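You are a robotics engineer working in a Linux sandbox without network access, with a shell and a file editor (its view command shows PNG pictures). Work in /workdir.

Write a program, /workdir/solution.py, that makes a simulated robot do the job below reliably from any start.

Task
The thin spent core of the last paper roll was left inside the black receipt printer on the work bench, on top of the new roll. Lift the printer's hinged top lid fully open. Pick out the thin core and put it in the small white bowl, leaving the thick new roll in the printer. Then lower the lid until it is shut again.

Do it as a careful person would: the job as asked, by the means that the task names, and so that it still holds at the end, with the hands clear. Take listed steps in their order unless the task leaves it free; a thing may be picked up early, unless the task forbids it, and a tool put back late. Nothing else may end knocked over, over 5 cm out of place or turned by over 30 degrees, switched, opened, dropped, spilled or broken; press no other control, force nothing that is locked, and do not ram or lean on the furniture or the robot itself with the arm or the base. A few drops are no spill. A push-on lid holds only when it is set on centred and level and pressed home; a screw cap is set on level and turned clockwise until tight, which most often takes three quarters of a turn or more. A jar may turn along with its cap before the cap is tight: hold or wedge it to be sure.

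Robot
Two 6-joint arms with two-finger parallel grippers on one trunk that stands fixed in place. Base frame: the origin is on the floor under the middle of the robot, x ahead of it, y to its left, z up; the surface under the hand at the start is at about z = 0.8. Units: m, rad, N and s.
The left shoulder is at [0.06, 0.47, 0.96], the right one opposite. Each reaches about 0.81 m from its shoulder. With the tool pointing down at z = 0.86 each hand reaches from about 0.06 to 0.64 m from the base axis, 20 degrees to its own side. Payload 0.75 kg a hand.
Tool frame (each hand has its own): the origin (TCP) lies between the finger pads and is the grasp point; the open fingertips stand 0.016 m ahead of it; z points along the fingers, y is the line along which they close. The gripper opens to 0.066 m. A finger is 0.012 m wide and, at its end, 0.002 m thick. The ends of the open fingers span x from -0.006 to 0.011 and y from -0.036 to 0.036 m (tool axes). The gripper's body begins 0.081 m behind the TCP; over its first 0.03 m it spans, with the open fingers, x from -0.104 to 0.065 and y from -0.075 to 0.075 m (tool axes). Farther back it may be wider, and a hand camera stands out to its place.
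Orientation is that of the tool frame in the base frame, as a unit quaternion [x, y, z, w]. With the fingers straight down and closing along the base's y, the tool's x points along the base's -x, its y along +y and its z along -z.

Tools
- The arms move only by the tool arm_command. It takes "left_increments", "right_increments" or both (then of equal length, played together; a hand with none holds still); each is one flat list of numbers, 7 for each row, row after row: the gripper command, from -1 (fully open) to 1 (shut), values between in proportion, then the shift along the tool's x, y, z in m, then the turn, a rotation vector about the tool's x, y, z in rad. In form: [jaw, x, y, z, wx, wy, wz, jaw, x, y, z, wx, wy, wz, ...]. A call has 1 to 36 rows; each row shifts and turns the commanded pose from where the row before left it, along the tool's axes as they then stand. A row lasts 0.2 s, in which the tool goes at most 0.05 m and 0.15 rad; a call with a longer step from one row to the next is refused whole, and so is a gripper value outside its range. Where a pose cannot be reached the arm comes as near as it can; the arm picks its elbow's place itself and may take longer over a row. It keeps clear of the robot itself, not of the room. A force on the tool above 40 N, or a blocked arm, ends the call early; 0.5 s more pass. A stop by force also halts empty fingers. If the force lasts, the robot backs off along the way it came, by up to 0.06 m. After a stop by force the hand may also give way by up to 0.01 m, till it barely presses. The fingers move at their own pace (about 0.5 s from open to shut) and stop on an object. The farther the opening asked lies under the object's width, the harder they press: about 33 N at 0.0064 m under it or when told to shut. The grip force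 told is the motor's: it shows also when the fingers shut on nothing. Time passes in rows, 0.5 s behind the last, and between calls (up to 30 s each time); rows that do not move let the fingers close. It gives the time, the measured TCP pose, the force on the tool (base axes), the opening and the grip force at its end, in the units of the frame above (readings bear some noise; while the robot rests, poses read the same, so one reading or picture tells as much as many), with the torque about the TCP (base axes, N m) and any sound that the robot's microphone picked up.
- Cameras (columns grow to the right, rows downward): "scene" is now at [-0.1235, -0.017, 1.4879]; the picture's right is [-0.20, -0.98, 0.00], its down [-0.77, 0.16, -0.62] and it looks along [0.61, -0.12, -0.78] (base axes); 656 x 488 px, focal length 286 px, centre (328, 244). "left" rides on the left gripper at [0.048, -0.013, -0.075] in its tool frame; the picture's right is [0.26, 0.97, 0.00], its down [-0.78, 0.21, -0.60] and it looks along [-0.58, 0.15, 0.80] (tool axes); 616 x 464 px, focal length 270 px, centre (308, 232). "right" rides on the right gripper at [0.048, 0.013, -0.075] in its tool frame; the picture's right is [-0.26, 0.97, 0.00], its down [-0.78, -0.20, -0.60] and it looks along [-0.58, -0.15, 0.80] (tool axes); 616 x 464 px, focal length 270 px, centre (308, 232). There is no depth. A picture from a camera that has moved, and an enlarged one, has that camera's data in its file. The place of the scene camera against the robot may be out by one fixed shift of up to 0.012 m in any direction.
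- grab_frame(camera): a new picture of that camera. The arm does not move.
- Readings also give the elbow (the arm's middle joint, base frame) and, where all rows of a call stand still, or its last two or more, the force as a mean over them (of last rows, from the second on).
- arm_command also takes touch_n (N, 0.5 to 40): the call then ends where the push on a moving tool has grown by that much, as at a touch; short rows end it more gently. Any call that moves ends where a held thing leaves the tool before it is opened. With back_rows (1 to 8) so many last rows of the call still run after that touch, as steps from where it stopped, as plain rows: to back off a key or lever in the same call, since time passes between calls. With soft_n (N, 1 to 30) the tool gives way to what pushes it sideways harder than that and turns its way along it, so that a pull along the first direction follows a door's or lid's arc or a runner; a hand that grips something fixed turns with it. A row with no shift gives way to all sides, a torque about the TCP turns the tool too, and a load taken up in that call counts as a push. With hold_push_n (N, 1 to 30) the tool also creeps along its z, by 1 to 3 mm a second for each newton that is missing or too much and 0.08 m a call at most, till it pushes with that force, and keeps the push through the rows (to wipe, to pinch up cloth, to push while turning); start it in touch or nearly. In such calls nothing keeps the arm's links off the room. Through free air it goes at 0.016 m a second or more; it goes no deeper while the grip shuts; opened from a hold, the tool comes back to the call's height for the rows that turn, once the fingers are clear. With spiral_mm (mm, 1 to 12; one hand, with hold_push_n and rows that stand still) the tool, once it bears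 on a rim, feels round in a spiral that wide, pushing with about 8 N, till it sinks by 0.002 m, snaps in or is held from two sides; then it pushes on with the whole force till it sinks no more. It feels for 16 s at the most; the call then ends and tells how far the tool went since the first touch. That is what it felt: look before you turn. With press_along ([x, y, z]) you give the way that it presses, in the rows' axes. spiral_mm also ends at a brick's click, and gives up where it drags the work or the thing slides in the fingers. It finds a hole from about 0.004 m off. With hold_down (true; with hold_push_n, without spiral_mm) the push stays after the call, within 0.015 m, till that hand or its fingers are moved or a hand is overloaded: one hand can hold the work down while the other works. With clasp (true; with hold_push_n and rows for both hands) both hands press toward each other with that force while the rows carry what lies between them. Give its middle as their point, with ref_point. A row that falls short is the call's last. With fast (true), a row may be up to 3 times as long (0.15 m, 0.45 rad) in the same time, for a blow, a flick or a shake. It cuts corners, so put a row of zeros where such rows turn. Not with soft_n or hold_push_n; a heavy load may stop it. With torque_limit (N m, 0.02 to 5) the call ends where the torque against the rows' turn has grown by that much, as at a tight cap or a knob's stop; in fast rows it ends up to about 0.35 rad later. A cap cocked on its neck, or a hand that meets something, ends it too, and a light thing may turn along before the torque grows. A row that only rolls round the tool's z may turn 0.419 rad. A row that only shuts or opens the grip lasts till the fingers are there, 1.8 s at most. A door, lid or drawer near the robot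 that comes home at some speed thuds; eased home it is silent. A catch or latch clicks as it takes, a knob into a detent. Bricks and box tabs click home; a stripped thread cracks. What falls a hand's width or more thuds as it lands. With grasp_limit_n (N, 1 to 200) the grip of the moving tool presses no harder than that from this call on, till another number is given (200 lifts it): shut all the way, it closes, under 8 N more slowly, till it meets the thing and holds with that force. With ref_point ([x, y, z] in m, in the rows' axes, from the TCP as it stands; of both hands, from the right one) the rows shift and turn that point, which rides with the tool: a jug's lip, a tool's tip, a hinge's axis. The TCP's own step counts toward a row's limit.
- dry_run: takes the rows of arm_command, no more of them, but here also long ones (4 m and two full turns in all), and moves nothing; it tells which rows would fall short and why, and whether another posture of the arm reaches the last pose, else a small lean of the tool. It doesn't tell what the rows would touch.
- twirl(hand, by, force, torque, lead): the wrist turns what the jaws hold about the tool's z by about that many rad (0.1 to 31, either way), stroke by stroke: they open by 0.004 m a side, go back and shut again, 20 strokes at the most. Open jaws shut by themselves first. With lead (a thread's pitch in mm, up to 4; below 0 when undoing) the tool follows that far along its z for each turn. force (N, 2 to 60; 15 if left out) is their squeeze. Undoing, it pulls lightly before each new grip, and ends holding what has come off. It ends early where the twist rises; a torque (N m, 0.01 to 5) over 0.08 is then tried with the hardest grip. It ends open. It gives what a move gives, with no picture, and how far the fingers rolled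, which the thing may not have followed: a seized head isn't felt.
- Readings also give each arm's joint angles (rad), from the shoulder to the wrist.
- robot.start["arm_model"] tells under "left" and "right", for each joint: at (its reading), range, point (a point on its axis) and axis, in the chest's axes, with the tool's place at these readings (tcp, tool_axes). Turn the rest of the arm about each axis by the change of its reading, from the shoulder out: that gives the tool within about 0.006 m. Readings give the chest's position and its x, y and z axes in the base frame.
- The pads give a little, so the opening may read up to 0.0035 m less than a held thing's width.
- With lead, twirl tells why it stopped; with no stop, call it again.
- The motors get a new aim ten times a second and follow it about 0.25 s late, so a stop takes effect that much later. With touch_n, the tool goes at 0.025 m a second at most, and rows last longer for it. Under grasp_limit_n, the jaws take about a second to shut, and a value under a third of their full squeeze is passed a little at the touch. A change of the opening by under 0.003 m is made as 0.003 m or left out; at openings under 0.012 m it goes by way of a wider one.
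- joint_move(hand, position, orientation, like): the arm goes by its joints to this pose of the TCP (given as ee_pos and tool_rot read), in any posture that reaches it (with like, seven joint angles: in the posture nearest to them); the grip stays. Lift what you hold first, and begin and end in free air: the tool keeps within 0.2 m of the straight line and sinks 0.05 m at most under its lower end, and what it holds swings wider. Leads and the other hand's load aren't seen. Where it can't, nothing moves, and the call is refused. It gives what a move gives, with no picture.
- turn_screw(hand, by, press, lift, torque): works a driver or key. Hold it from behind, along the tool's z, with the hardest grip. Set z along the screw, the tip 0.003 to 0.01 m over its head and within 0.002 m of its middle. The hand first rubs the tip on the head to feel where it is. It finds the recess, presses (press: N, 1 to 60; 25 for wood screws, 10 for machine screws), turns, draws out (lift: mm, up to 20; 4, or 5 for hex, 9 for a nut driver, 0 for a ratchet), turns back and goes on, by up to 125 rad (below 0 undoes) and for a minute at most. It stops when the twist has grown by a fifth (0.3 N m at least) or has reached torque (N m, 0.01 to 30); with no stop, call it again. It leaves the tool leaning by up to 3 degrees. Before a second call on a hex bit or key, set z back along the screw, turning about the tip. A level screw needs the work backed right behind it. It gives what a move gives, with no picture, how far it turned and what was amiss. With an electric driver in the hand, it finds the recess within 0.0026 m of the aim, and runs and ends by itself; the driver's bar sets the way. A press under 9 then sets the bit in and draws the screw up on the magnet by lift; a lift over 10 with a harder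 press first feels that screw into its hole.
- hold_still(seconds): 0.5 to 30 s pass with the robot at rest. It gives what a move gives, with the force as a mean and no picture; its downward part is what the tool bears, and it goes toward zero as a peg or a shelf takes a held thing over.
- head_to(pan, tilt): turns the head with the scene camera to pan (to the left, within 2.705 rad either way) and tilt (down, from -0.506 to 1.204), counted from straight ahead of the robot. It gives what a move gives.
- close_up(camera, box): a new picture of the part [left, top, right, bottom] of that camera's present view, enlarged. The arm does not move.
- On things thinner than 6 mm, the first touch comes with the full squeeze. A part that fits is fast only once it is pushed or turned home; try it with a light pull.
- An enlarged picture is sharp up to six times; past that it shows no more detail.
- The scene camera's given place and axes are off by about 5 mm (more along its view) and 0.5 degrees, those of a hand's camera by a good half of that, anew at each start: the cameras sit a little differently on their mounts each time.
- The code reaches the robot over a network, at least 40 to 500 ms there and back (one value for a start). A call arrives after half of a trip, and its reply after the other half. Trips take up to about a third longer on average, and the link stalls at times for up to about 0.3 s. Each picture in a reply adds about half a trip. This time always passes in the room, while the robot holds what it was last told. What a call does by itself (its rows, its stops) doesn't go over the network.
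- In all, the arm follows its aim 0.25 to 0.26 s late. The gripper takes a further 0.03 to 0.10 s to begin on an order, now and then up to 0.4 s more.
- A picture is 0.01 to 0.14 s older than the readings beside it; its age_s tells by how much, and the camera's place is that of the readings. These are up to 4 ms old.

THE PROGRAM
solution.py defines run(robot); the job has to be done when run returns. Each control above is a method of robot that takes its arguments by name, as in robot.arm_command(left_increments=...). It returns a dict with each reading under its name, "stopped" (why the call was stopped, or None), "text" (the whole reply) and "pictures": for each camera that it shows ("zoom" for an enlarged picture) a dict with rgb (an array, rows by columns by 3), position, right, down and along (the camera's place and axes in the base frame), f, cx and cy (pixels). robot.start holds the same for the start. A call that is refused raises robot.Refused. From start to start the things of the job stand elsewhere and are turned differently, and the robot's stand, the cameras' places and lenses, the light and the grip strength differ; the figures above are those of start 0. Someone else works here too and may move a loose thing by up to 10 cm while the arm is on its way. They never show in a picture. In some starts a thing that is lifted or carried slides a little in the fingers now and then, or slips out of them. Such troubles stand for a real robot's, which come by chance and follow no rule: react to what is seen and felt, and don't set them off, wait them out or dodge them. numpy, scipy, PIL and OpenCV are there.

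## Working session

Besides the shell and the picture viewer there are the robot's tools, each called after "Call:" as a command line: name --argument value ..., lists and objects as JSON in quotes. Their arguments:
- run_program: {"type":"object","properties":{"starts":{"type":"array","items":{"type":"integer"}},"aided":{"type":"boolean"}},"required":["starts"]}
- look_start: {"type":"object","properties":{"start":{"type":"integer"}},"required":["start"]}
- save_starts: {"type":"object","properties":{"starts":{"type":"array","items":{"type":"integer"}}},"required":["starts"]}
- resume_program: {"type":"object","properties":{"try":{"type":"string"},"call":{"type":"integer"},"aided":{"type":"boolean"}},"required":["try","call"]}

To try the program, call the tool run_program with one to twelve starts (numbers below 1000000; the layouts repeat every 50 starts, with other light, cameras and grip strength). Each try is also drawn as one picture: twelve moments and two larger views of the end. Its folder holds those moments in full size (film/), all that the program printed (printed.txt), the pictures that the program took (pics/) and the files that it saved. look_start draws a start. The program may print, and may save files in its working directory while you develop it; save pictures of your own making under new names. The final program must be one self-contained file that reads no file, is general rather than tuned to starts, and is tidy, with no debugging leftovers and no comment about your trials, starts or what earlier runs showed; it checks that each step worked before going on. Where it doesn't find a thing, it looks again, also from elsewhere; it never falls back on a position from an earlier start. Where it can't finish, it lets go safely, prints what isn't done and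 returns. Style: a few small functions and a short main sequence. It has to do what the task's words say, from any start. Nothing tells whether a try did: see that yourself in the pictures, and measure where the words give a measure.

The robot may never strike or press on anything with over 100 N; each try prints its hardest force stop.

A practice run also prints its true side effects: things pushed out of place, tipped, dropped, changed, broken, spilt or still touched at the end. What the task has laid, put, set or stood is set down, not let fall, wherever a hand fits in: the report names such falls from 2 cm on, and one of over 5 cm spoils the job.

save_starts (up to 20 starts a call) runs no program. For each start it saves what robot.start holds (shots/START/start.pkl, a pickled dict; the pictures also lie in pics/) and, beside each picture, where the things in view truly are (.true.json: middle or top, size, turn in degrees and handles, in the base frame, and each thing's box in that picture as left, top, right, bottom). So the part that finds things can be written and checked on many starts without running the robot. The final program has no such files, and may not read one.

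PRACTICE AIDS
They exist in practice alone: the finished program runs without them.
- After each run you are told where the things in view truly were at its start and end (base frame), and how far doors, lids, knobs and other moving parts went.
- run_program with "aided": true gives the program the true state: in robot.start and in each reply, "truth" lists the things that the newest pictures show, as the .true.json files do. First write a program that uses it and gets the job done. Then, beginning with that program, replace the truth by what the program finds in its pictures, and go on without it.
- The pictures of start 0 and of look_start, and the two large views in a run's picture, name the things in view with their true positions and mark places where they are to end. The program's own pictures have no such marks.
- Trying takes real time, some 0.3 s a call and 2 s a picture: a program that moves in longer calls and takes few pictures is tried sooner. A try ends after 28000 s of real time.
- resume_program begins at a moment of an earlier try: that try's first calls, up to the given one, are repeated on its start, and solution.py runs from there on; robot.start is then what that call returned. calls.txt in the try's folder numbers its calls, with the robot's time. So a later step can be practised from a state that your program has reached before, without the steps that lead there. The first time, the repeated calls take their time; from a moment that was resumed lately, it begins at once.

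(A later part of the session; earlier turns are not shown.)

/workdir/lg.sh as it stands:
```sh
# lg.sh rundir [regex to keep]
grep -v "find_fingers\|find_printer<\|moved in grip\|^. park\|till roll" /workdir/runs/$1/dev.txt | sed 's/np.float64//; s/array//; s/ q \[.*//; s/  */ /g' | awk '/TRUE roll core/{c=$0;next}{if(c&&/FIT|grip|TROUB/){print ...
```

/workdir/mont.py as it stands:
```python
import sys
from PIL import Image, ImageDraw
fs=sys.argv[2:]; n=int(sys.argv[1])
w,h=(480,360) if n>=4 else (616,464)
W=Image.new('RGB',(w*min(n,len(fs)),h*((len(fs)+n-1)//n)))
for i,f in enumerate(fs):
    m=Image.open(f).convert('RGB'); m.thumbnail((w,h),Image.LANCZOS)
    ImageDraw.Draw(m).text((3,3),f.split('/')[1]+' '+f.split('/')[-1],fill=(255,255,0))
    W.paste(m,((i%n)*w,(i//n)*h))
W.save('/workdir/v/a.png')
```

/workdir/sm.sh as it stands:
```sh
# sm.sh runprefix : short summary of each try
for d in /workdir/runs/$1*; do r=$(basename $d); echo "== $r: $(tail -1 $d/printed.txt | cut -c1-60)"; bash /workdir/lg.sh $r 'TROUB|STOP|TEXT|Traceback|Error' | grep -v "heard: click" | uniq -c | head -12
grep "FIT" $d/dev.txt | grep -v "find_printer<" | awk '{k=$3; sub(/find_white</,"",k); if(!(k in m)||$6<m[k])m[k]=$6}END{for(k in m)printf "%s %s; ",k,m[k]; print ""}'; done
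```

Call:
run_program --starts '[5,8,9,10,11,12,13,14,15,16,17,18]' --aided true

```text
start 5: the program ran to its end; ended at 194 s after 146 calls; force stops 0; side effects: none; picture: runs/013_start5/film.png
truly, at the start (base frame, m): receipt printer paper lid middle [0.474, 0.2, 0.912], turned to -0.0 degrees (shut 0.0, open 95.0); spent roll core middle [0.4, 0.2, 0.94], turned -90.0 degrees; small bowl middle [0.296, -0.091, 0.821], turned 4.0 degrees; receipt printer middle [0.45, 0.2, 0.861], turned -90.0 degrees; leather strap middle [0.515, -0.5, 0.802], turned -92.0 degrees; ribbon bracelet middle [0.525, 0.44, 0.811], turned -90.0 degrees; receipt printer cord middle [0.59, 0.176, 0.836]; leather strap middle [0.57, -0.48, 0.802], turned -90.0 degrees
truly, at the end (base frame, m): receipt printer paper lid middle [0.467, 0.202, 0.912], turned to -0.0 degrees (shut 0.0, open 95.0); spent roll core middle [0.294, -0.089, 0.828], turned 91.0 degrees; small bowl middle [0.295, -0.09, 0.821], turned 3.0 degrees; ribbon bracelet middle [0.525, 0.44, 0.811], turned -90.0 degrees; leather strap middle [0.515, -0.5, 0.802], turned -92.0 degrees; receipt printer middle [0.443, 0.202, 0.861], turned -90.0 degrees; leather strap middle [0.57, -0.48, 0.802], turned -90.0 degrees; sponge middle [0.55, 0.6, 0.816]; corded bracelet middle [0.55, -0.29, 0.808], turned -90.0 degrees; box lid middle [0.642, 0.41, 0.832], turned -86.0 degrees
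truly, parts that move: receipt printer paper lid turns from 0 (shut) to 95 (open) degrees: -0 at the start, -0 to 95 on the way, -0 at the end; brown fob key ring turns from -120 (shut) to 120 (open) degrees: -0.1 at the start, -0.1 to -0.1 on the way, -0.1 at the end; teal fob key ring turns from -120 (shut) to 120 (open) degrees: -0.1 at the start, -0.1 to -0.1 on the way, -0.1 at the end; brown fob rivet slides from 0 (shut) to 3 (open) mm: 0 at the start, 0 to 0 on the way, 0 at the end; teal fob rivet slides from 0 (shut) to 3 (open) mm: 0 at the start, 0 to 0 on the way, 0 at the end; tool drawer slides from 0 (shut) to 320 (open) mm: 0 at the start, 0 to 0 on the way, 0 at the end; burnisher switch turns from 0 (shut) to 60 (open) degrees: 0 at the start, 0 to 0 on the way, 0 at the end; burnishing wheel turns from 0 (shut) to 360 (open) degrees: -0 at the start, -0 to -0 on the way, -0 at the end
Done: the core is in the bowl and the lid is shut.

start 8: the program ran to its end; ended at 194 s after 105 calls; force stops 0; side effects: none; picture: runs/013_start8/film.png
truly, at the start (base frame, m): receipt printer paper lid middle [0.474, 0.1, 0.912], turned to -0.0 degrees (shut 0.0, open 95.0); spent roll core middle [0.4, 0.1, 0.94], turned -90.0 degrees; small bowl middle [0.392, -0.131, 0.821], turned -54.0 degrees; receipt printer middle [0.45, 0.1, 0.861], turned -90.0 degrees; care card middle [0.535, -0.072, 0.801], turned -90.0 degrees
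truly, at the end (base frame, m): receipt printer paper lid middle [0.467, 0.106, 0.912], turned to -0.0 degrees (shut 0.0, open 95.0); spent roll core middle [0.39, -0.129, 0.828], turned -86.0 degrees; small bowl middle [0.392, -0.131, 0.821], turned -54.0 degrees; corded bracelet middle [0.55, -0.39, 0.808], turned -90.0 degrees; ribbon bracelet middle [0.525, 0.34, 0.811], turned -90.0 degrees; leather strap middle [0.515, -0.6, 0.802], turned -92.0 degrees; sponge middle [0.55, 0.5, 0.816]; leather strap middle [0.57, -0.58, 0.802], turned -90.0 degrees; receipt printer middle [0.444, 0.106, 0.861], turned -89.0 degrees; press lever middle [0.749, -0.414, 1.098], turned to -0.0 degrees (shut 0.0, open 63.0)
truly, parts that move: receipt printer paper lid turns from 0 (shut) to 95 (open) degrees: -0 at the start, -0 to 95 on the way, -0 at the end; press ram slides from 0 (shut) to 30 (open) mm: 0 at the start, 0 to 0 on the way, 0 at the end; burnishing wheel turns from 0 (shut) to 360 (open) degrees: -0 at the start, -0 to -0 on the way, -0 at the end; brown fob rivet slides from 0 (shut) to 3 (open) mm: 0 at the start, 0 to 0 on the way, 0 at the end; brown fob key ring turns from -120 (shut) to 120 (open) degrees: -0.1 at the start, -0.1 to -0.1 on the way, -0.1 at the end; teal fob rivet slides from 0 (shut) to 3 (open) mm: 0 at the start, 0 to 0 on the way, 0 at the end; teal fob key ring turns from -120 (shut) to 120 (open) degrees: -0.1 at the start, -0.1 to -0.1 on the way, -0.1 at the end; press lever turns from 0 (shut) to 63 (open) degrees: -0 at the start, -0 to -0 on the way, -0 at the end
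Done: the core is in the bowl and the lid is shut.

start 9: the program ran to its end; ended at 223 s after 175 calls; force stops 0; side effects: none; picture: runs/013_start9/film.png
truly, at the start (base frame, m): receipt printer paper lid middle [0.474, 0.15, 0.912], turned to -0.0 degrees (shut 0.0, open 95.0); spent roll core middle [0.4, 0.15, 0.94], turned -90.0 degrees; small bowl middle [0.476, -0.15, 0.821], turned 175.0 degrees; receipt printer middle [0.45, 0.15, 0.861], turned -90.0 degrees; leather strap middle [0.515, -0.55, 0.802], turned -92.0 degrees; receipt printer cord middle [0.59, 0.126, 0.836]; corded bracelet middle [0.55, -0.34, 0.808], turned -90.0 degrees
truly, at the end (base frame, m): receipt printer paper lid middle [0.474, 0.15, 0.912], turned to -0.0 degrees (shut 0.0, open 95.0); spent roll core middle [0.475, -0.149, 0.828], turned -90.0 degrees; small bowl middle [0.476, -0.15, 0.821], turned 175.0 degrees; ribbon bracelet middle [0.525, 0.39, 0.811], turned -90.0 degrees; leather strap middle [0.515, -0.55, 0.802], turned -92.0 degrees; corded bracelet middle [0.55, -0.34, 0.808], turned -90.0 degrees; sponge middle [0.55, 0.55, 0.816]; leather strap middle [0.57, -0.53, 0.802], turned -90.0 degrees; receipt printer middle [0.45, 0.15, 0.861], turned -90.0 degrees
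truly, parts that move: receipt printer paper lid turns from 0 (shut) to 95 (open) degrees: -0 at the start, -0 to -0 on the way, -0 at the end; burnishing wheel turns from 0 (shut) to 360 (open) degrees: -0 at the start, -0 to -0 on the way, -0 at the end; burnisher switch turns from 0 (shut) to 60 (open) degrees: 0 at the start, 0 to 0 on the way, 0 at the end; press ram slides from 0 (shut) to 30 (open) mm: 0 at the start, 0 to 0 on the way, 0 at the end; brown fob key ring turns from -120 (shut) to 120 (open) degrees: -0.1 at the start, -0.1 to -0.1 on the way, -0.1 at the end; teal fob rivet slides from 0 (shut) to 3 (open) mm: 0 at the start, 0 to 0 on the way, 0 at the end; teal fob key ring turns from -120 (shut) to 120 (open) degrees: -0.1 at the start, -0.1 to -0.1 on the way, -0.1 at the end; brown fob rivet slides from 0 (shut) to 3 (open) mm: 0 at the start, 0 to 0 on the way, 0 at the end
Trying again: the lid's tab is not in the left hand
Trying again: the lid's tab is not in the left hand
Trying again: the lid's tab is not in the left hand
Trying again: the lid's tab is not in the left hand
Trying again: the lid's tab is not in the left hand
Trying again: the lid's tab is not in the left hand
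Not done: open the lid

start 10: the program ran to its end; ended at 145 s after 109 calls; force stops 0; side effects: none; picture: runs/013_start10/film.png
truly, at the start (base frame, m): receipt printer paper lid middle [0.474, 0.1, 0.912], turned to -0.0 degrees (shut 0.0, open 95.0); spent roll core middle [0.4, 0.1, 0.94], turned -90.0 degrees; small bowl middle [0.361, -0.207, 0.821], turned 164.0 degrees; receipt printer middle [0.45, 0.1, 0.861], turned -90.0 degrees; ribbon bracelet middle [0.525, 0.34, 0.811], turned -90.0 degrees; receipt printer cord middle [0.59, 0.076, 0.836]; care card middle [0.535, -0.072, 0.801], turned -90.0 degrees
truly, at the end (base frame, m): receipt printer paper lid middle [0.475, 0.106, 0.912], turned to -0.0 degrees (shut 0.0, open 95.0); spent roll core middle [0.361, -0.206, 0.828], turned -90.0 degrees; small bowl middle [0.361, -0.207, 0.821], turned 164.0 degrees; ribbon bracelet middle [0.525, 0.34, 0.811], turned -90.0 degrees; corded bracelet middle [0.55, -0.39, 0.808], turned -90.0 degrees; sponge middle [0.55, 0.5, 0.816]; leather strap middle [0.515, -0.6, 0.802], turned -92.0 degrees; leather strap middle [0.57, -0.58, 0.802], turned -90.0 degrees; receipt printer middle [0.451, 0.107, 0.861], turned -92.0 degrees
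truly, parts that move: receipt printer paper lid turns from 0 (shut) to 95 (open) degrees: -0 at the start, -0 to 95 on the way, -0 at the end; tool drawer slides from 0 (shut) to 320 (open) mm: 0 at the start, 0 to 0 on the way, 0 at the end; burnisher switch turns from 0 (shut) to 60 (open) degrees: 0 at the start, 0 to 0 on the way, 0 at the end; burnishing wheel turns from 0 (shut) to 360 (open) degrees: -0 at the start, -0 to -0 on the way, -0 at the end; brown fob rivet slides from 0 (shut) to 3 (open) mm: 0 at the start, 0 to 0 on the way, 0 at the end; brown fob key ring turns from -120 (shut) to 120 (open) degrees: -0.1 at the start, -0.1 to -0.1 on the way, -0.1 at the end; teal fob rivet slides from 0 (shut) to 3 (open) mm: 0 at the start, 0 to 0 on the way, 0 at the end; teal fob key ring turns from -120 (shut) to 120 (open) degrees: -0.1 at the start, -0.1 to -0.1 on the way, -0.1 at the end
Done: the core is in the bowl and the lid is shut.

start 11: the program ran to its end; ended at 166 s after 106 calls; force stops 0; side effects: none; picture: runs/013_start11/film.png
truly, at the start (base frame, m): receipt printer paper lid middle [0.474, 0.15, 0.912], turned to -0.0 degrees (shut 0.0, open 95.0); spent roll core middle [0.4, 0.15, 0.94], turned -90.0 degrees; small bowl middle [0.407, -0.217, 0.821], turned 75.0 degrees; receipt printer middle [0.45, 0.15, 0.861], turned -90.0 degrees; receipt printer cord middle [0.59, 0.126, 0.836]; care card middle [0.535, -0.022, 0.801], turned -90.0 degrees
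truly, at the end (base frame, m): receipt printer paper lid middle [0.474, 0.15, 0.912], turned to -0.0 degrees (shut 0.0, open 95.0); spent roll core middle [0.407, -0.219, 0.828], turned -91.0 degrees; small bowl middle [0.407, -0.217, 0.821], turned 75.0 degrees; ribbon bracelet middle [0.525, 0.39, 0.811], turned -90.0 degrees; leather strap middle [0.515, -0.55, 0.802], turned -92.0 degrees; sponge middle [0.55, 0.55, 0.816]; corded bracelet middle [0.55, -0.34, 0.808], turned -90.0 degrees; receipt printer middle [0.45, 0.15, 0.861], turned -90.0 degrees; leather strap middle [0.57, -0.53, 0.802], turned -90.0 degrees; box lid middle [0.642, 0.36, 0.832], turned -86.0 degrees
truly, parts that move: receipt printer paper lid turns from 0 (shut) to 95 (open) degrees: -0 at the start, -0 to 95 on the way, -0 at the end; tool drawer slides from 0 (shut) to 320 (open) mm: 0 at the start, 0 to 0 on the way, 0 at the end; burnisher switch turns from 0 (shut) to 60 (open) degrees: 0 at the start, 0 to 0 on the way, 0 at the end; burnishing wheel turns from 0 (shut) to 360 (open) degrees: -0 at the start, -0 to -0 on the way, -0 at the end; brown fob rivet slides from 0 (shut) to 3 (open) mm: 0 at the start, 0 to 0 on the way, 0 at the end; brown fob key ring turns from -120 (shut) to 120 (open) degrees: -0.1 at the start, -0.1 to -0.1 on the way, -0.1 at the end; teal fob rivet slides from 0 (shut) to 3 (open) mm: 0 at the start, 0 to 0 on the way, 0 at the end; teal fob key ring turns from -120 (shut) to 120 (open) degrees: -0.1 at the start, -0.1 to -0.1 on the way, -0.1 at the end
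Done: the core is in the bowl and the lid is shut.

start 12: the program ran to its end; ended at 218 s after 144 calls; force stops 0; side effects: none; picture: runs/013_start12/film.png
truly, at the start (base frame, m): receipt printer paper lid middle [0.474, 0.2, 0.912], turned to -0.0 degrees (shut 0.0, open 95.0); spent roll core middle [0.4, 0.2, 0.94], turned -90.0 degrees; small bowl middle [0.293, -0.05, 0.821], turned 105.0 degrees; receipt printer middle [0.45, 0.2, 0.861], turned -90.0 degrees; leather strap middle [0.515, -0.5, 0.802], turned -92.0 degrees; ribbon bracelet middle [0.525, 0.44, 0.811], turned -90.0 degrees; receipt printer cord middle [0.59, 0.176, 0.836]; leather strap middle [0.57, -0.48, 0.802], turned -90.0 degrees
truly, at the end (base frame, m): receipt printer paper lid middle [0.472, 0.203, 0.912], turned to -0.0 degrees (shut 0.0, open 95.0); spent roll core middle [0.29, -0.048, 0.828], turned 92.0 degrees; small bowl middle [0.293, -0.05, 0.821], turned 105.0 degrees; receipt printer middle [0.449, 0.203, 0.861], turned -90.0 degrees; ribbon bracelet middle [0.525, 0.44, 0.811], turned -90.0 degrees; leather strap middle [0.515, -0.5, 0.802], turned -92.0 degrees; leather strap middle [0.57, -0.48, 0.802], turned -90.0 degrees; corded bracelet middle [0.55, -0.29, 0.808], turned -90.0 degrees; sponge middle [0.55, 0.6, 0.816]; box lid middle [0.642, 0.41, 0.832], turned -86.0 degrees
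truly, parts that move: receipt printer paper lid turns from 0 (shut) to 95 (open) degrees: -0 at the start, -0 to 95 on the way, -0 at the end; brown fob key ring turns from -120 (shut) to 120 (open) degrees: -0.1 at the start, -0.1 to -0.1 on the way, -0.1 at the end; teal fob key ring turns from -120 (shut) to 120 (open) degrees: -0.1 at the start, -0.1 to -0.1 on the way, -0.1 at the end; burnishing wheel turns from 0 (shut) to 360 (open) degrees: -0 at the start, -0 to -0 on the way, -0 at the end; brown fob rivet slides from 0 (shut) to 3 (open) mm: 0 at the start, 0 to 0 on the way, 0 at the end
Done: the core is in the bowl and the lid is shut.

start 13: the program ran to its end; ended at 169 s after 107 calls; force stops 0; side effects: none; picture: runs/013_start13/film.png
truly, at the start (base frame, m): receipt printer paper lid middle [0.474, 0.1, 0.912], turned to -0.0 degrees (shut 0.0, open 95.0); spent roll core middle [0.4, 0.1, 0.94], turned -90.0 degrees; small bowl middle [0.415, -0.29, 0.821], turned -163.0 degrees; receipt printer middle [0.45, 0.1, 0.861], turned -90.0 degrees; care card middle [0.535, -0.072, 0.801], turned -90.0 degrees
truly, at the end (base frame, m): receipt printer paper lid middle [0.467, 0.1, 0.912], turned to -0.0 degrees (shut 0.0, open 95.0); spent roll core middle [0.416, -0.289, 0.828], turned -88.0 degrees; small bowl middle [0.415, -0.29, 0.821], turned -163.0 degrees; sponge middle [0.55, 0.5, 0.816]; ribbon bracelet middle [0.525, 0.34, 0.811], turned -90.0 degrees; corded bracelet middle [0.55, -0.39, 0.808], turned -90.0 degrees; leather strap middle [0.515, -0.6, 0.802], turned -92.0 degrees; leather strap middle [0.57, -0.58, 0.802], turned -90.0 degrees; press lever middle [0.749, -0.414, 1.098],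 turned to -0.0 degrees (shut 0.0, open 63.0); receipt printer middle [0.443, 0.1, 0.861], turned -90.0 degrees
truly, parts that move: receipt printer paper lid turns from 0 (shut) to 95 (open) degrees: -0 at the start, -0 to 95 on the way, -0 at the end; tool drawer slides from 0 (shut) to 320 (open) mm: 0 at the start, 0 to 0 on the way, 0 at the end; burnisher switch turns from 0 (shut) to 60 (open) degrees: 0 at the start, 0 to 0 on the way, 0 at the end; burnishing wheel turns from 0 (shut) to 360 (open) degrees: -0 at the start, -0 to -0 on the way, -0 at the end; press ram slides from 0 (shut) to 30 (open) mm: 0 at the start, 0 to 0 on the way, 0 at the end; brown fob rivet slides from 0 (shut) to 3 (open) mm: 0 at the start, 0 to 0 on the way, 0 at the end; brown fob key ring turns from -120 (shut) to 120 (open) degrees: -0.1 at the start, -0.1 to -0.1 on the way, -0.1 at the end; teal fob key ring turns from -120 (shut) to 120 (open) degrees: -0.1 at the start, -0.1 to -0.1 on the way, -0.1 at the end
Done: the core is in the bowl and the lid is shut.

start 14: the program ran to its end; ended at 179 s after 108 calls; force stops 0; side effects: none; picture: runs/013_start14/film.png
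truly, at the start (base frame, m): receipt printer paper lid middle [0.474, 0.15, 0.912], turned to -0.0 degrees (shut 0.0, open 95.0); spent roll core middle [0.4, 0.15, 0.94], turned -90.0 degrees; small bowl middle [0.343, -0.034, 0.821], turned -107.0 degrees; receipt printer middle [0.45, 0.15, 0.861], turned -90.0 degrees; leather strap middle [0.515, -0.55, 0.802], turned -92.0 degrees; corded bracelet middle [0.55, -0.34, 0.808], turned -90.0 degrees; leather strap middle [0.57, -0.53, 0.802], turned -90.0 degrees
truly, at the end (base frame, m): receipt printer paper lid middle [0.47, 0.152, 0.912], turned to -0.0 degrees (shut 0.0, open 95.0); spent roll core middle [0.341, -0.035, 0.828], turned -88.0 degrees; small bowl middle [0.343, -0.034, 0.821], turned -107.0 degrees; ribbon bracelet middle [0.525, 0.39, 0.811], turned -90.0 degrees; leather strap middle [0.515, -0.55, 0.802], turned -92.0 degrees; corded bracelet middle [0.55, -0.34, 0.808], turned -90.0 degrees; sponge middle [0.55, 0.55, 0.816]; receipt printer middle [0.446, 0.152, 0.861], turned -89.0 degrees; leather strap middle [0.57, -0.53, 0.802], turned -90.0 degrees; box lid middle [0.642, 0.36, 0.832], turned -86.0 degrees; press lever middle [0.749, -0.364, 1.098], turned to -0.0 degrees (shut 0.0, open 63.0)
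truly, parts that move: receipt printer paper lid turns from 0 (shut) to 95 (open) degrees: -0 at the start, -0 to 95 on the way, -0 at the end; press ram slides from 0 (shut) to 30 (open) mm: 0 at the start, 0 to 0 on the way, 0 at the end; brown fob rivet slides from 0 (shut) to 3 (open) mm: 0 at the start, 0 to 0 on the way, 0 at the end; brown fob key ring turns from -120 (shut) to 120 (open) degrees: -0.1 at the start, -0.1 to -0.1 on the way, -0.1 at the end; teal fob rivet slides from 0 (shut) to 3 (open) mm: 0 at the start, 0 to 0 on the way, 0 at the end; teal fob key ring turns from -120 (shut) to 120 (open) degrees: -0.1 at the start, -0.1 to -0.1 on the way, -0.1 at the end; press lever turns from 0 (shut) to 63 (open) degrees: -0 at the start, -0 to -0 on the way, -0 at the end
Done: the core is in the bowl and the lid is shut.

start 15: the program ran to its end; ended at 146 s after 111 calls; force stops 0; side effects: none; picture: runs/013_start15/film.png
truly, at the start (base frame, m): receipt printer paper lid middle [0.474, 0.15, 0.912], turned to -0.0 degrees (shut 0.0, open 95.0); spent roll core middle [0.4, 0.15, 0.94], turned -90.0 degrees; small bowl middle [0.387, -0.234, 0.821], turned -59.0 degrees; receipt printer middle [0.45, 0.15, 0.861], turned -90.0 degrees; leather strap middle [0.515, -0.55, 0.802], turned -92.0 degrees; corded bracelet middle [0.55, -0.34, 0.808], turned -90.0 degrees
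truly, at the end (base frame, m): receipt printer paper lid middle [0.474, 0.15, 0.912], turned to -0.0 degrees (shut 0.0, open 95.0); spent roll core middle [0.388, -0.236, 0.828], turned -91.0 degrees; small bowl middle [0.387, -0.234, 0.821], turned -59.0 degrees; ribbon bracelet middle [0.525, 0.39, 0.811], turned -90.0 degrees; leather strap middle [0.515, -0.55, 0.802], turned -92.0 degrees; sponge middle [0.55, 0.55, 0.816]; corded bracelet middle [0.55, -0.34, 0.808], turned -90.0 degrees; receipt printer middle [0.45, 0.15, 0.861], turned -90.0 degrees; leather strap middle [0.57, -0.53, 0.802], turned -90.0 degrees; box lid middle [0.642, 0.36, 0.832], turned -86.0 degrees
truly, parts that move: receipt printer paper lid turns from 0 (shut) to 95 (open) degrees: -0 at the start, -0 to 94.7 on the way, -0 at the end; brown fob key ring turns from -120 (shut) to 120 (open) degrees: -0.1 at the start, -0.1 to -0.1 on the way, -0.1 at the end; tool drawer slides from 0 (shut) to 320 (open) mm: 0 at the start, 0 to 0 on the way, 0 at the end; burnisher switch turns from 0 (shut) to 60 (open) degrees: 0 at the start, 0 to 0 on the way, 0 at the end; burnishing wheel turns from 0 (shut) to 360 (open) degrees: -0 at the start, -0 to -0 on the way, -0 at the end; brown fob rivet slides from 0 (shut) to 3 (open) mm: 0 at the start, 0 to 0 on the way, 0 at the end; press ram slides from 0 (shut) to 30 (open) mm: 0 at the start, 0 to 0 on the way, 0 at the end; teal fob rivet slides from 0 (shut) to 3 (open) mm: 0 at the start, 0 to 0 on the way, 0 at the end
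Done: the core is in the bowl and the lid is shut.

start 16: the program ran to its end; ended at 161 s after 106 calls; force stops 0; side effects: none; picture: runs/013_start16/film.png
truly, at the start (base frame, m): receipt printer paper lid middle [0.474, 0.1, 0.912], turned to -0.0 degrees (shut 0.0, open 95.0); spent roll core middle [0.4, 0.1, 0.94], turned -90.0 degrees; small bowl middle [0.301, -0.192, 0.821], turned -103.0 degrees; receipt printer middle [0.45, 0.1, 0.861], turned -90.0 degrees; care card middle [0.535, -0.072, 0.801], turned -90.0 degrees; ribbon bracelet middle [0.525, 0.34, 0.811], turned -90.0 degrees; receipt printer cord middle [0.59, 0.076, 0.836]
truly, at the end (base frame, m): receipt printer paper lid middle [0.472, 0.101, 0.912], turned to -0.0 degrees (shut 0.0, open 95.0); spent roll core middle [0.303, -0.191, 0.828], turned -89.0 degrees; small bowl middle [0.301, -0.192, 0.821], turned -103.0 degrees; ribbon bracelet middle [0.525, 0.34, 0.811], turned -90.0 degrees; sponge middle [0.55, 0.5, 0.816]; corded bracelet middle [0.55, -0.39, 0.808], turned -90.0 degrees; leather strap middle [0.515, -0.6, 0.802], turned -92.0 degrees; leather strap middle [0.57, -0.58, 0.802], turned -90.0 degrees; receipt printer middle [0.448, 0.1, 0.861], turned -88.0 degrees
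truly, parts that move: receipt printer paper lid turns from 0 (shut) to 95 (open) degrees: -0 at the start, -0 to 95 on the way, -0 at the end; press lever turns from 0 (shut) to 63 (open) degrees: -0 at the start, -0 to -0 on the way, -0 at the end; tool drawer slides from 0 (shut) to 320 (open) mm: 0 at the start, 0 to 0 on the way, 0 at the end; burnishing wheel turns from 0 (shut) to 360 (open) degrees: -0 at the start, -0 to -0 on the way, -0 at the end; burnisher switch turns from 0 (shut) to 60 (open) degrees: 0 at the start, 0 to 0 on the way, 0 at the end; press ram slides from 0 (shut) to 30 (open) mm: 0 at the start, 0 to 0 on the way, 0 at the end; brown fob rivet slides from 0 (shut) to 3 (open) mm: 0 at the start, 0 to 0 on the way, 0 at the end; brown fob key ring turns from -120 (shut) to 120 (open) degrees: -0.1 at the start, -0.1 to -0.1 on the way, -0.1 at the end
Done: the core is in the bowl and the lid is shut.

start 17: the program ran to its end; ended at 151 s after 110 calls; force stops 0; side effects: none; picture: runs/013_start17/film.png
truly, at the start (base frame, m): receipt printer paper lid middle [0.524, 0.1, 0.912], turned to -0.0 degrees (shut 0.0, open 95.0); spent roll core middle [0.45, 0.1, 0.94], turned -90.0 degrees; small bowl middle [0.436, -0.258, 0.821], turned 89.0 degrees; receipt printer middle [0.5, 0.1, 0.861], turned -90.0 degrees
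truly, at the end (base frame, m): receipt printer paper lid middle [0.523, 0.105, 0.912], turned to -0.0 degrees (shut 0.0, open 95.0); spent roll core middle [0.434, -0.258, 0.828], turned -86.0 degrees; small bowl middle [0.436, -0.258, 0.821], turned 89.0 degrees; ribbon bracelet middle [0.575, 0.34, 0.811], turned -90.0 degrees; sponge middle [0.6, 0.5, 0.816]; corded bracelet middle [0.6, -0.39, 0.808], turned -90.0 degrees; leather strap middle [0.565, -0.6, 0.802], turned -92.0 degrees
truly, parts that move: receipt printer paper lid turns from 0 (shut) to 95 (open) degrees: -0 at the start, -0 to 95 on the way, -0 at the end; tag drawer slides from 0 (shut) to 320 (open) mm: 0 at the start, 0 to 0 on the way, 0 at the end; strap drawer slides from 0 (shut) to 320 (open) mm: 0 at the start, 0 to 0 on the way, 0 at the end; tool drawer slides from 0 (shut) to 320 (open) mm: 0 at the start, 0 to 0 on the way, 0 at the end; burnisher switch turns from 0 (shut) to 60 (open) degrees: 0 at the start, 0 to 0 on the way, 0 at the end; burnishing wheel turns from 0 (shut) to 360 (open) degrees: -0 at the start, -0 to -0 on the way, -0 at the end; brown fob rivet slides from 0 (shut) to 3 (open) mm: 0 at the start, 0 to 0 on the way, 0 at the end; brown fob key ring turns from -120 (shut) to 120 (open) degrees: -0.1 at the start, -0.1 to -0.1 on the way, -0.1 at the end
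Done: the core is in the bowl and the lid is shut.

start 18: the program ran to its end; ended at 144 s after 105 calls; force stops 0; side effects: none; picture: runs/013_start18/film.png
truly, at the start (base frame, m): receipt printer paper lid middle [0.474, 0.1, 0.912], turned to -0.0 degrees (shut 0.0, open 95.0); spent roll core middle [0.4, 0.1, 0.94], turned -90.0 degrees; small bowl middle [0.352, -0.172, 0.821], turned 3.0 degrees; receipt printer middle [0.45, 0.1, 0.861], turned -90.0 degrees; care card middle [0.535, -0.072, 0.801], turned -90.0 degrees
truly, at the end (base frame, m): receipt printer paper lid middle [0.47, 0.101, 0.912], turned to -0.0 degrees (shut 0.0, open 95.0); spent roll core middle [0.35, -0.171, 0.828], turned -89.0 degrees; small bowl middle [0.352, -0.172, 0.821], turned 3.0 degrees; ribbon bracelet middle [0.525, 0.34, 0.811], turned -90.0 degrees; sponge middle [0.55, 0.5, 0.816]; corded bracelet middle [0.55, -0.39, 0.808], turned -90.0 degrees; leather strap middle [0.515, -0.6, 0.802], turned -92.0 degrees; leather strap middle [0.57, -0.58, 0.802], turned -90.0 degrees; receipt printer middle [0.446, 0.101, 0.861], turned -90.0 degrees
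truly, parts that move: receipt printer paper lid turns from 0 (shut) to 95 (open) degrees: -0 at the start, -0 to 94.7 on the way, -0 at the end; burnishing wheel turns from 0 (shut) to 360 (open) degrees: -0 at the start, -0 to -0 on the way, -0 at the end; press ram slides from 0 (shut) to 30 (open) mm: 0 at the start, 0 to 0 on the way, 0 at the end; tool drawer slides from 0 (shut) to 320 (open) mm: 0 at the start, 0 to 0 on the way, 0 at the end; brown fob rivet slides from 0 (shut) to 3 (open) mm: 0 at the start, 0 to 0 on the way, 0 at the end; brown fob key ring turns from -120 (shut) to 120 (open) degrees: -0.1 at the start, -0.1 to -0.1 on the way, -0.1 at the end; teal fob rivet slides from 0 (shut) to 3 (open) mm: 0 at the start, 0 to 0 on the way, 0 at the end; teal fob key ring turns from -120 (shut) to 120 (open) degrees: -0.1 at the start, -0.1 to -0.1 on the way, -0.1 at the end
Done: the core is in the bowl and the lid is shut.
```

```bash
cd /workdir; bash lg.sh 013_start9 'pinch|grip|TROUB|printer|STOP' | head -32; bash sm.sh 013 | cut -c1-260
```

```text
 TRUE pt printer ([0.45, 0.15, 0.861], -90.0, 0)
 find_printer (([0.4526, 0.1407, 0.8 ]), (0.0)) 0.0
 grip [(0.0661, 0.1), (0.0215, 9.0)]
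 find_printer (([0.4525, 0.1407, 0.8 ]), (0.0)) 0.0
l pinch_tab t45 to [0.28 0.141 0.997] err [ 1.3 1.3 -1.5] rot [-0.1 -0.4 -0.1] w 0.0661 F [-0. 14. -1.]
 FIT 15 sight<pinch_tab black share 0.55 x [ 18.5 -24.8 8.1 68.4 -7.7 2.9]
l pinch_tab t46 to [0.355 0.141 0.967] err [-5.7 -2.8 -3.5] rot [ 0.1 0.8 -1.2] w 0.0661 F [-2. -3. 6.]
l pinch_tab t48 to [0.355 0.141 0.967] err [ 0.9 -1.2 2.4] rot [ 0. -0.3 0.3] w 0.0661 F [-5. 12. 1.]
 FIT 16 sight<pinch_tab black share 0.56 x [-1.8 3.3 -3.1 -4.6 6.9 1.9]
l pinch_tab t50 to [0.39 0.141 0.949] err [0. 0.1 1. ] rot [-0. 0.1 0.3] w 0.0661 F [-8. 10. 2.]
l pinch_tab t52 to [0.39 0.141 0.934] err [ 1.8 -1.5 3.1] rot [-0.7 -0.4 0. ] w 0.0661 F [ 0. -2. 7.]
 grip [(0.0, 7.9), (0.0215, 9.6)]
TROUBLE the lid's tab is not in the left hand
 grip [(0.0661, 0.0), (0.0215, 9.4)]
 find_printer (([0.4525, 0.1407, 0.8 ]), (0.0)) 0.0
l pinch_tab t70 to [0.28 0.141 0.997] err [-0.6 -0.5 2. ] rot [-0.2 -0.5 0. ] w 0.0661 F [-1. 14. -1.]
 FIT 21 sight<pinch_tab black share 0.60 x [ 23.5 -23.5 9.5 60.3 7.5 -16.7]
l pinch_tab t72 to [0.355 0.141 0.967] err [-3.5 -4.4 1.8] rot [-0.4 -0.3 -0.6] w 0.0661 F [-1. -2. 6.]
l pinch_tab t73 to [0.355 0.141 0.967] err [ 1. -1.1 0.4] rot [ 0.2 -0.3 -0.3] w 0.0661 F [-2. 5. 2.]
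 FIT 22 sight<pinch_tab black share 0.52 x [-3.1 2.7 -4.3 -8.4 -0.9 4.6]
l pinch_tab t76 to [0.39 0.141 0.949] err [0.5 0.5 1.9] rot [0. 0.2 0.2] w 0.0661 F [-7. 12. 2.]
l pinch_tab t76 to [0.39 0.141 0.949] err [ 1.3 -1. 0.3] rot [-0.4 -0.2 -0.2] w 0.0661 F [ 0. -4. 5.]
l pinch_tab t78 to [0.39 0.141 0.934] err [ 1. -0.6 3.7] rot [-0.8 -0.4 0. ] w 0.0661 F [-1. 4. 10.]
 grip [(0.0, 12.3), (0.0215, 9.7)]
TROUBLE the lid's tab is not in the left hand
 grip [(0.0658, 0.0), (0.0215, 9.8)]
 find_printer (([0.4525, 0.1407, 0.8 ]), (0.0)) 0.0
l pinch_tab t96 to [0.28 0.141 0.997] err [-0.2 -2.2 -4.6] rot [ 0.5 -0.2 0.2] w 0.0661 F [-0. 13. -1.]
l pinch_tab t97 to [0.28 0.141 0.997] err [-0.1 -1.2 -5.4] rot [ 1. -0.7 -0.3] w 0.0661 F [ 3. -13. -2.]
l pinch_tab t99 to [0.28 0.141 0.997] err [-1.7 -1.7 -0.4] rot [ 0.4 -0.2 -0.5] w 0.0661 F [-1. -0. -8.]
 FIT 27 sight<pinch_tab black share 0.56 x [ 22.1 -23.3 7.8 63.6 -5. -3.5]
l pinch_tab t100 to [0.355 0.141 0.967] err [-0.2 0.1 3.9] rot [-0.4 0.3 -0.1] w 0.0661 F [-1. -2. 6.]
== 013_start10: Done: the core is in the bowl and the lid is shut.
find_fingers<park 0.80; sight<pinch_tab 0.66; sight<lay_in_bowl 0.92; find_core 0.95; find_held<take_core 0.76; sight<take_core 0.87; find_bowl 0.91; find_held<lay_in_bowl 0.80; 
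== 013_start11: Done: the core is in the bowl and the lid is shut.
find_fingers<park 0.76; sight<pinch_tab 0.69; sight<lay_in_bowl 0.90; find_core 0.97; find_held<take_core 0.87; sight<take_core 0.92; find_bowl 0.27; find_held<lay_in_bowl 0.82; 
== 013_start12: Done: the core is in the bowl and the lid is shut.
find_fingers<park 0.68; sight<pinch_tab 0.66; sight<lay_in_bowl 0.89; find_core 0.22; find_held<take_core 0.93; sight<take_core 0.92; find_bowl 0.91; find_held<lay_in_bowl 0.82; 
== 013_start13: Done: the core is in the bowl and the lid is shut.
find_fingers<park 0.79; sight<pinch_tab 0.61; sight<lay_in_bowl 0.88; find_core 0.95; find_held<take_core 0.90; sight<take_core 0.93; find_bowl 0.92; find_held<lay_in_bowl 0.91; 
== 013_start14: Done: the core is in the bowl and the lid is shut.
find_fingers<park 0.73; sight<pinch_tab 0.71; sight<lay_in_bowl 0.78; find_core 0.93; find_held<take_core 0.85; sight<take_core 0.90; find_bowl 0.25; find_held<lay_in_bowl 0.91; 
== 013_start15: Done: the core is in the bowl and the lid is shut.
find_fingers<park 0.76; sight<pinch_tab 0.58; sight<lay_in_bowl 0.91; find_core 0.96; find_held<take_core 0.38; sight<take_core 0.92; find_bowl 0.89; find_held<lay_in_bowl 0.91; 
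== 013_start16: Done: the core is in the bowl and the lid is shut.
find_fingers<park 0.80; sight<pinch_tab 0.61; sight<lay_in_bowl 0.93; find_core 0.92; find_held<take_core 0.89; sight<take_core 0.93; find_bowl 0.92; find_held<lay_in_bowl 0.83; 
== 013_start17: Done: the core is in the bowl and the lid is shut.
find_fingers<park 0.77; sight<pinch_tab 0.69; sight<lay_in_bowl 0.93; find_core 0.98; find_held<take_core 0.80; sight<take_core 0.91; find_bowl 0.92; find_held<lay_in_bowl 0.93; 
== 013_start18: Done: the core is in the bowl and the lid is shut.
find_fingers<park 0.83; sight<pinch_tab 0.70; sight<lay_in_bowl 0.83; find_core 0.96; find_held<take_core 0.86; sight<take_core 0.89; find_bowl 0.93; find_held<lay_in_bowl 0.83; 
== 013_start5: Done: the core is in the bowl and the lid is shut.
find_fingers<park 0.71; sight<pinch_tab 0.58; sight<lay_in_bowl 0.85; find_core 0.90; find_held<take_core 0.94; sight<take_core 0.90; find_bowl 0.25; find_held<lay_in_bowl 0.84; 
== 013_start8: Done: the core is in the bowl and the lid is shut.
find_fingers<park 0.72; sight<pinch_tab 0.58; sight<lay_in_bowl 0.84; find_core 0.91; find_held<take_core 0.86; sight<take_core 0.93; find_bowl 0.89; find_held<lay_in_bowl 0.89; 
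== 013_start9: Not done: open the lid
      6 TROUBLE the lid's tab is not in the left hand
find_fingers<park 0.77; sight<pinch_tab 0.52; sight<lay_in_bowl 0.83; find_core 0.94; find_held<take_core 0.91; sight<take_core 0.91; find_bowl 0.96; find_held<lay_in_bowl 0.88; 
```

```bash
cd /workdir && python3 mont.py 3 runs/013_start9/fit15.jpg runs/013_start9/fit16.jpg runs/013_start9/fit22.jpg runs/013_start15/fit15.jpg runs/013_start15/fit16.jpg runs/013_start15/fit11.jpg; grep -h "sight<pinch" runs/013_start{5,8,1?}/dev.txt | awk '{$1="";$3="";$4="";$5=""; print}' | cut -c1-70 | paste - - | head -30
```

```text
 17    0.78 x [ -4.6 -10.9 1.6 3.8 -17.5 52.1]	 18    0.58 x [-0.2 -0.2 -1.2 1.8 -2.5 1.7]
 43    0.77 x [ 0.5 -7.6 7.2 11.3 2.8 60.7]	 44    0.82 x [ 0.8 -0.5 -1.5 -2.2 8.2 2.6]
 15    0.70 x [ 7. 18. -3.7 -68.4 34.9 -44.6]	 16    0.58 x [ 3.8 0.8 0. -0.7 -4.6 -3.2]
 31    0.76 x [ 11. 18.7 -3.1 -43.6 61.6 -43.8]	 32    0.76 x [ 4.6 -1.8 -1.5 8.2 18.5 -6. ]
 15    0.81 x [ 6.8 0.4 -7. -25.2 35.9 -27.1]	 16    0.66 x [ 1.6 0.9 0.2 1.5 1.3 -8. ]
 31    0.69 x [ 8.6 0.4 -5.4 -1.2 30.3 -36.9]	 32    0.79 x [ 1.2 -1.6 2.7 11.5 4.8 -10.1]
 15    0.87 x [ 0.6 -2.8 1.1 -12.3 -5.1 -1.6]	 16    0.69 x [ 1.4 -0.1 -0.4 0.3 2.2 6.7]
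 32    0.82 x [ 2.8 0.8 2.5 1.6 -3. 4.8]	 33    0.82 x [-0.1 -0.7 0.7 1.3 8.4 2.3]
 18    0.76 x [ -0.9 10. -5.9 -56.8 37. -61.6]	 19    0.66 x [ 3.8 1.4 1.8 0.4 -2. -21. ]
 43    0.80 x [ 3.1 11.1 -2.8 -28.4 48.1 -87. ]	 44    0.78 x [ 1.8 -0.6 0.2 10.5 8.3 -5.6]
 15    0.77 x [ -4. -4.4 5.5 27.8 -47.1 -14.3]	 16    0.61 x [ 2.4 1. -0.3 0.2 -0. 0.6]
 31    0.79 x [ 1.1 -1.4 10.6 21.1 -26. 6.3]	 32    0.82 x [ 1.9 0.6 -0.8 -2.9 9.9 5. ]
 15    0.80 x [-11. 4.9 -1.6 -25.9 25.7 -33.6]	 16    0.71 x [ 2.1 0.8 0.7 2.7 -3.7 -6.3]
 32    0.86 x [ -3. 7.1 2.5 -10.2 43.2 -39.9]	 33    0.89 x [ 3.9 0.5 -0.6 3.9 12.4 -3.8]
 15    0.70 x [ 0.4 0.7 0.9 -37.7 -14.3 20.9]	 16    0.58 x [ 1.5 0.5 -0.8 -1. -5.1 2. ]
 31    0.81 x [ 0.7 4.5 1.8 -27.1 -5.3 38.7]	 32    0.79 x [ 0.9 -0.7 -0.2 0.8 11.9 -2.9]
 15    0.64 x [13.6 -1. 2.8 10.4 4. 22. ]	 16    0.61 x [-0.6 -1.4 -1.8 1.3 -7.7 12.9]
 31    0.77 x [13.3 -2. 3.6 4. 0.1 40.2]	 32    0.74 x [ 1.1 -0.5 0.1 2.1 13.8 -1.4]
 15    0.75 x [ 12.1 9.3 -4.7 -21.5 20.5 8.7]	 16    0.69 x [ 2.3 -0.2 0.5 0.4 1.3 3.1]
 31    0.86 x [14.2 10. -3.8 1.5 15.3 17.7]	 32    0.88 x [ 1.9 -2.6 2.4 6.7 11. -6.7]
 15    0.70 x [ 8.7 -3. 4.5 -4.4 -39.6 7.1]	 16    0.72 x [ 1.1 0.1 -0.7 -0.6 4.3 12.7]
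 31    0.83 x [ 14.5 -1.2 8. -11.6 -14.7 25.6]	 32    0.83 x [ 0.2 1.9 -1.6 1.2 12.7 0.7]
```

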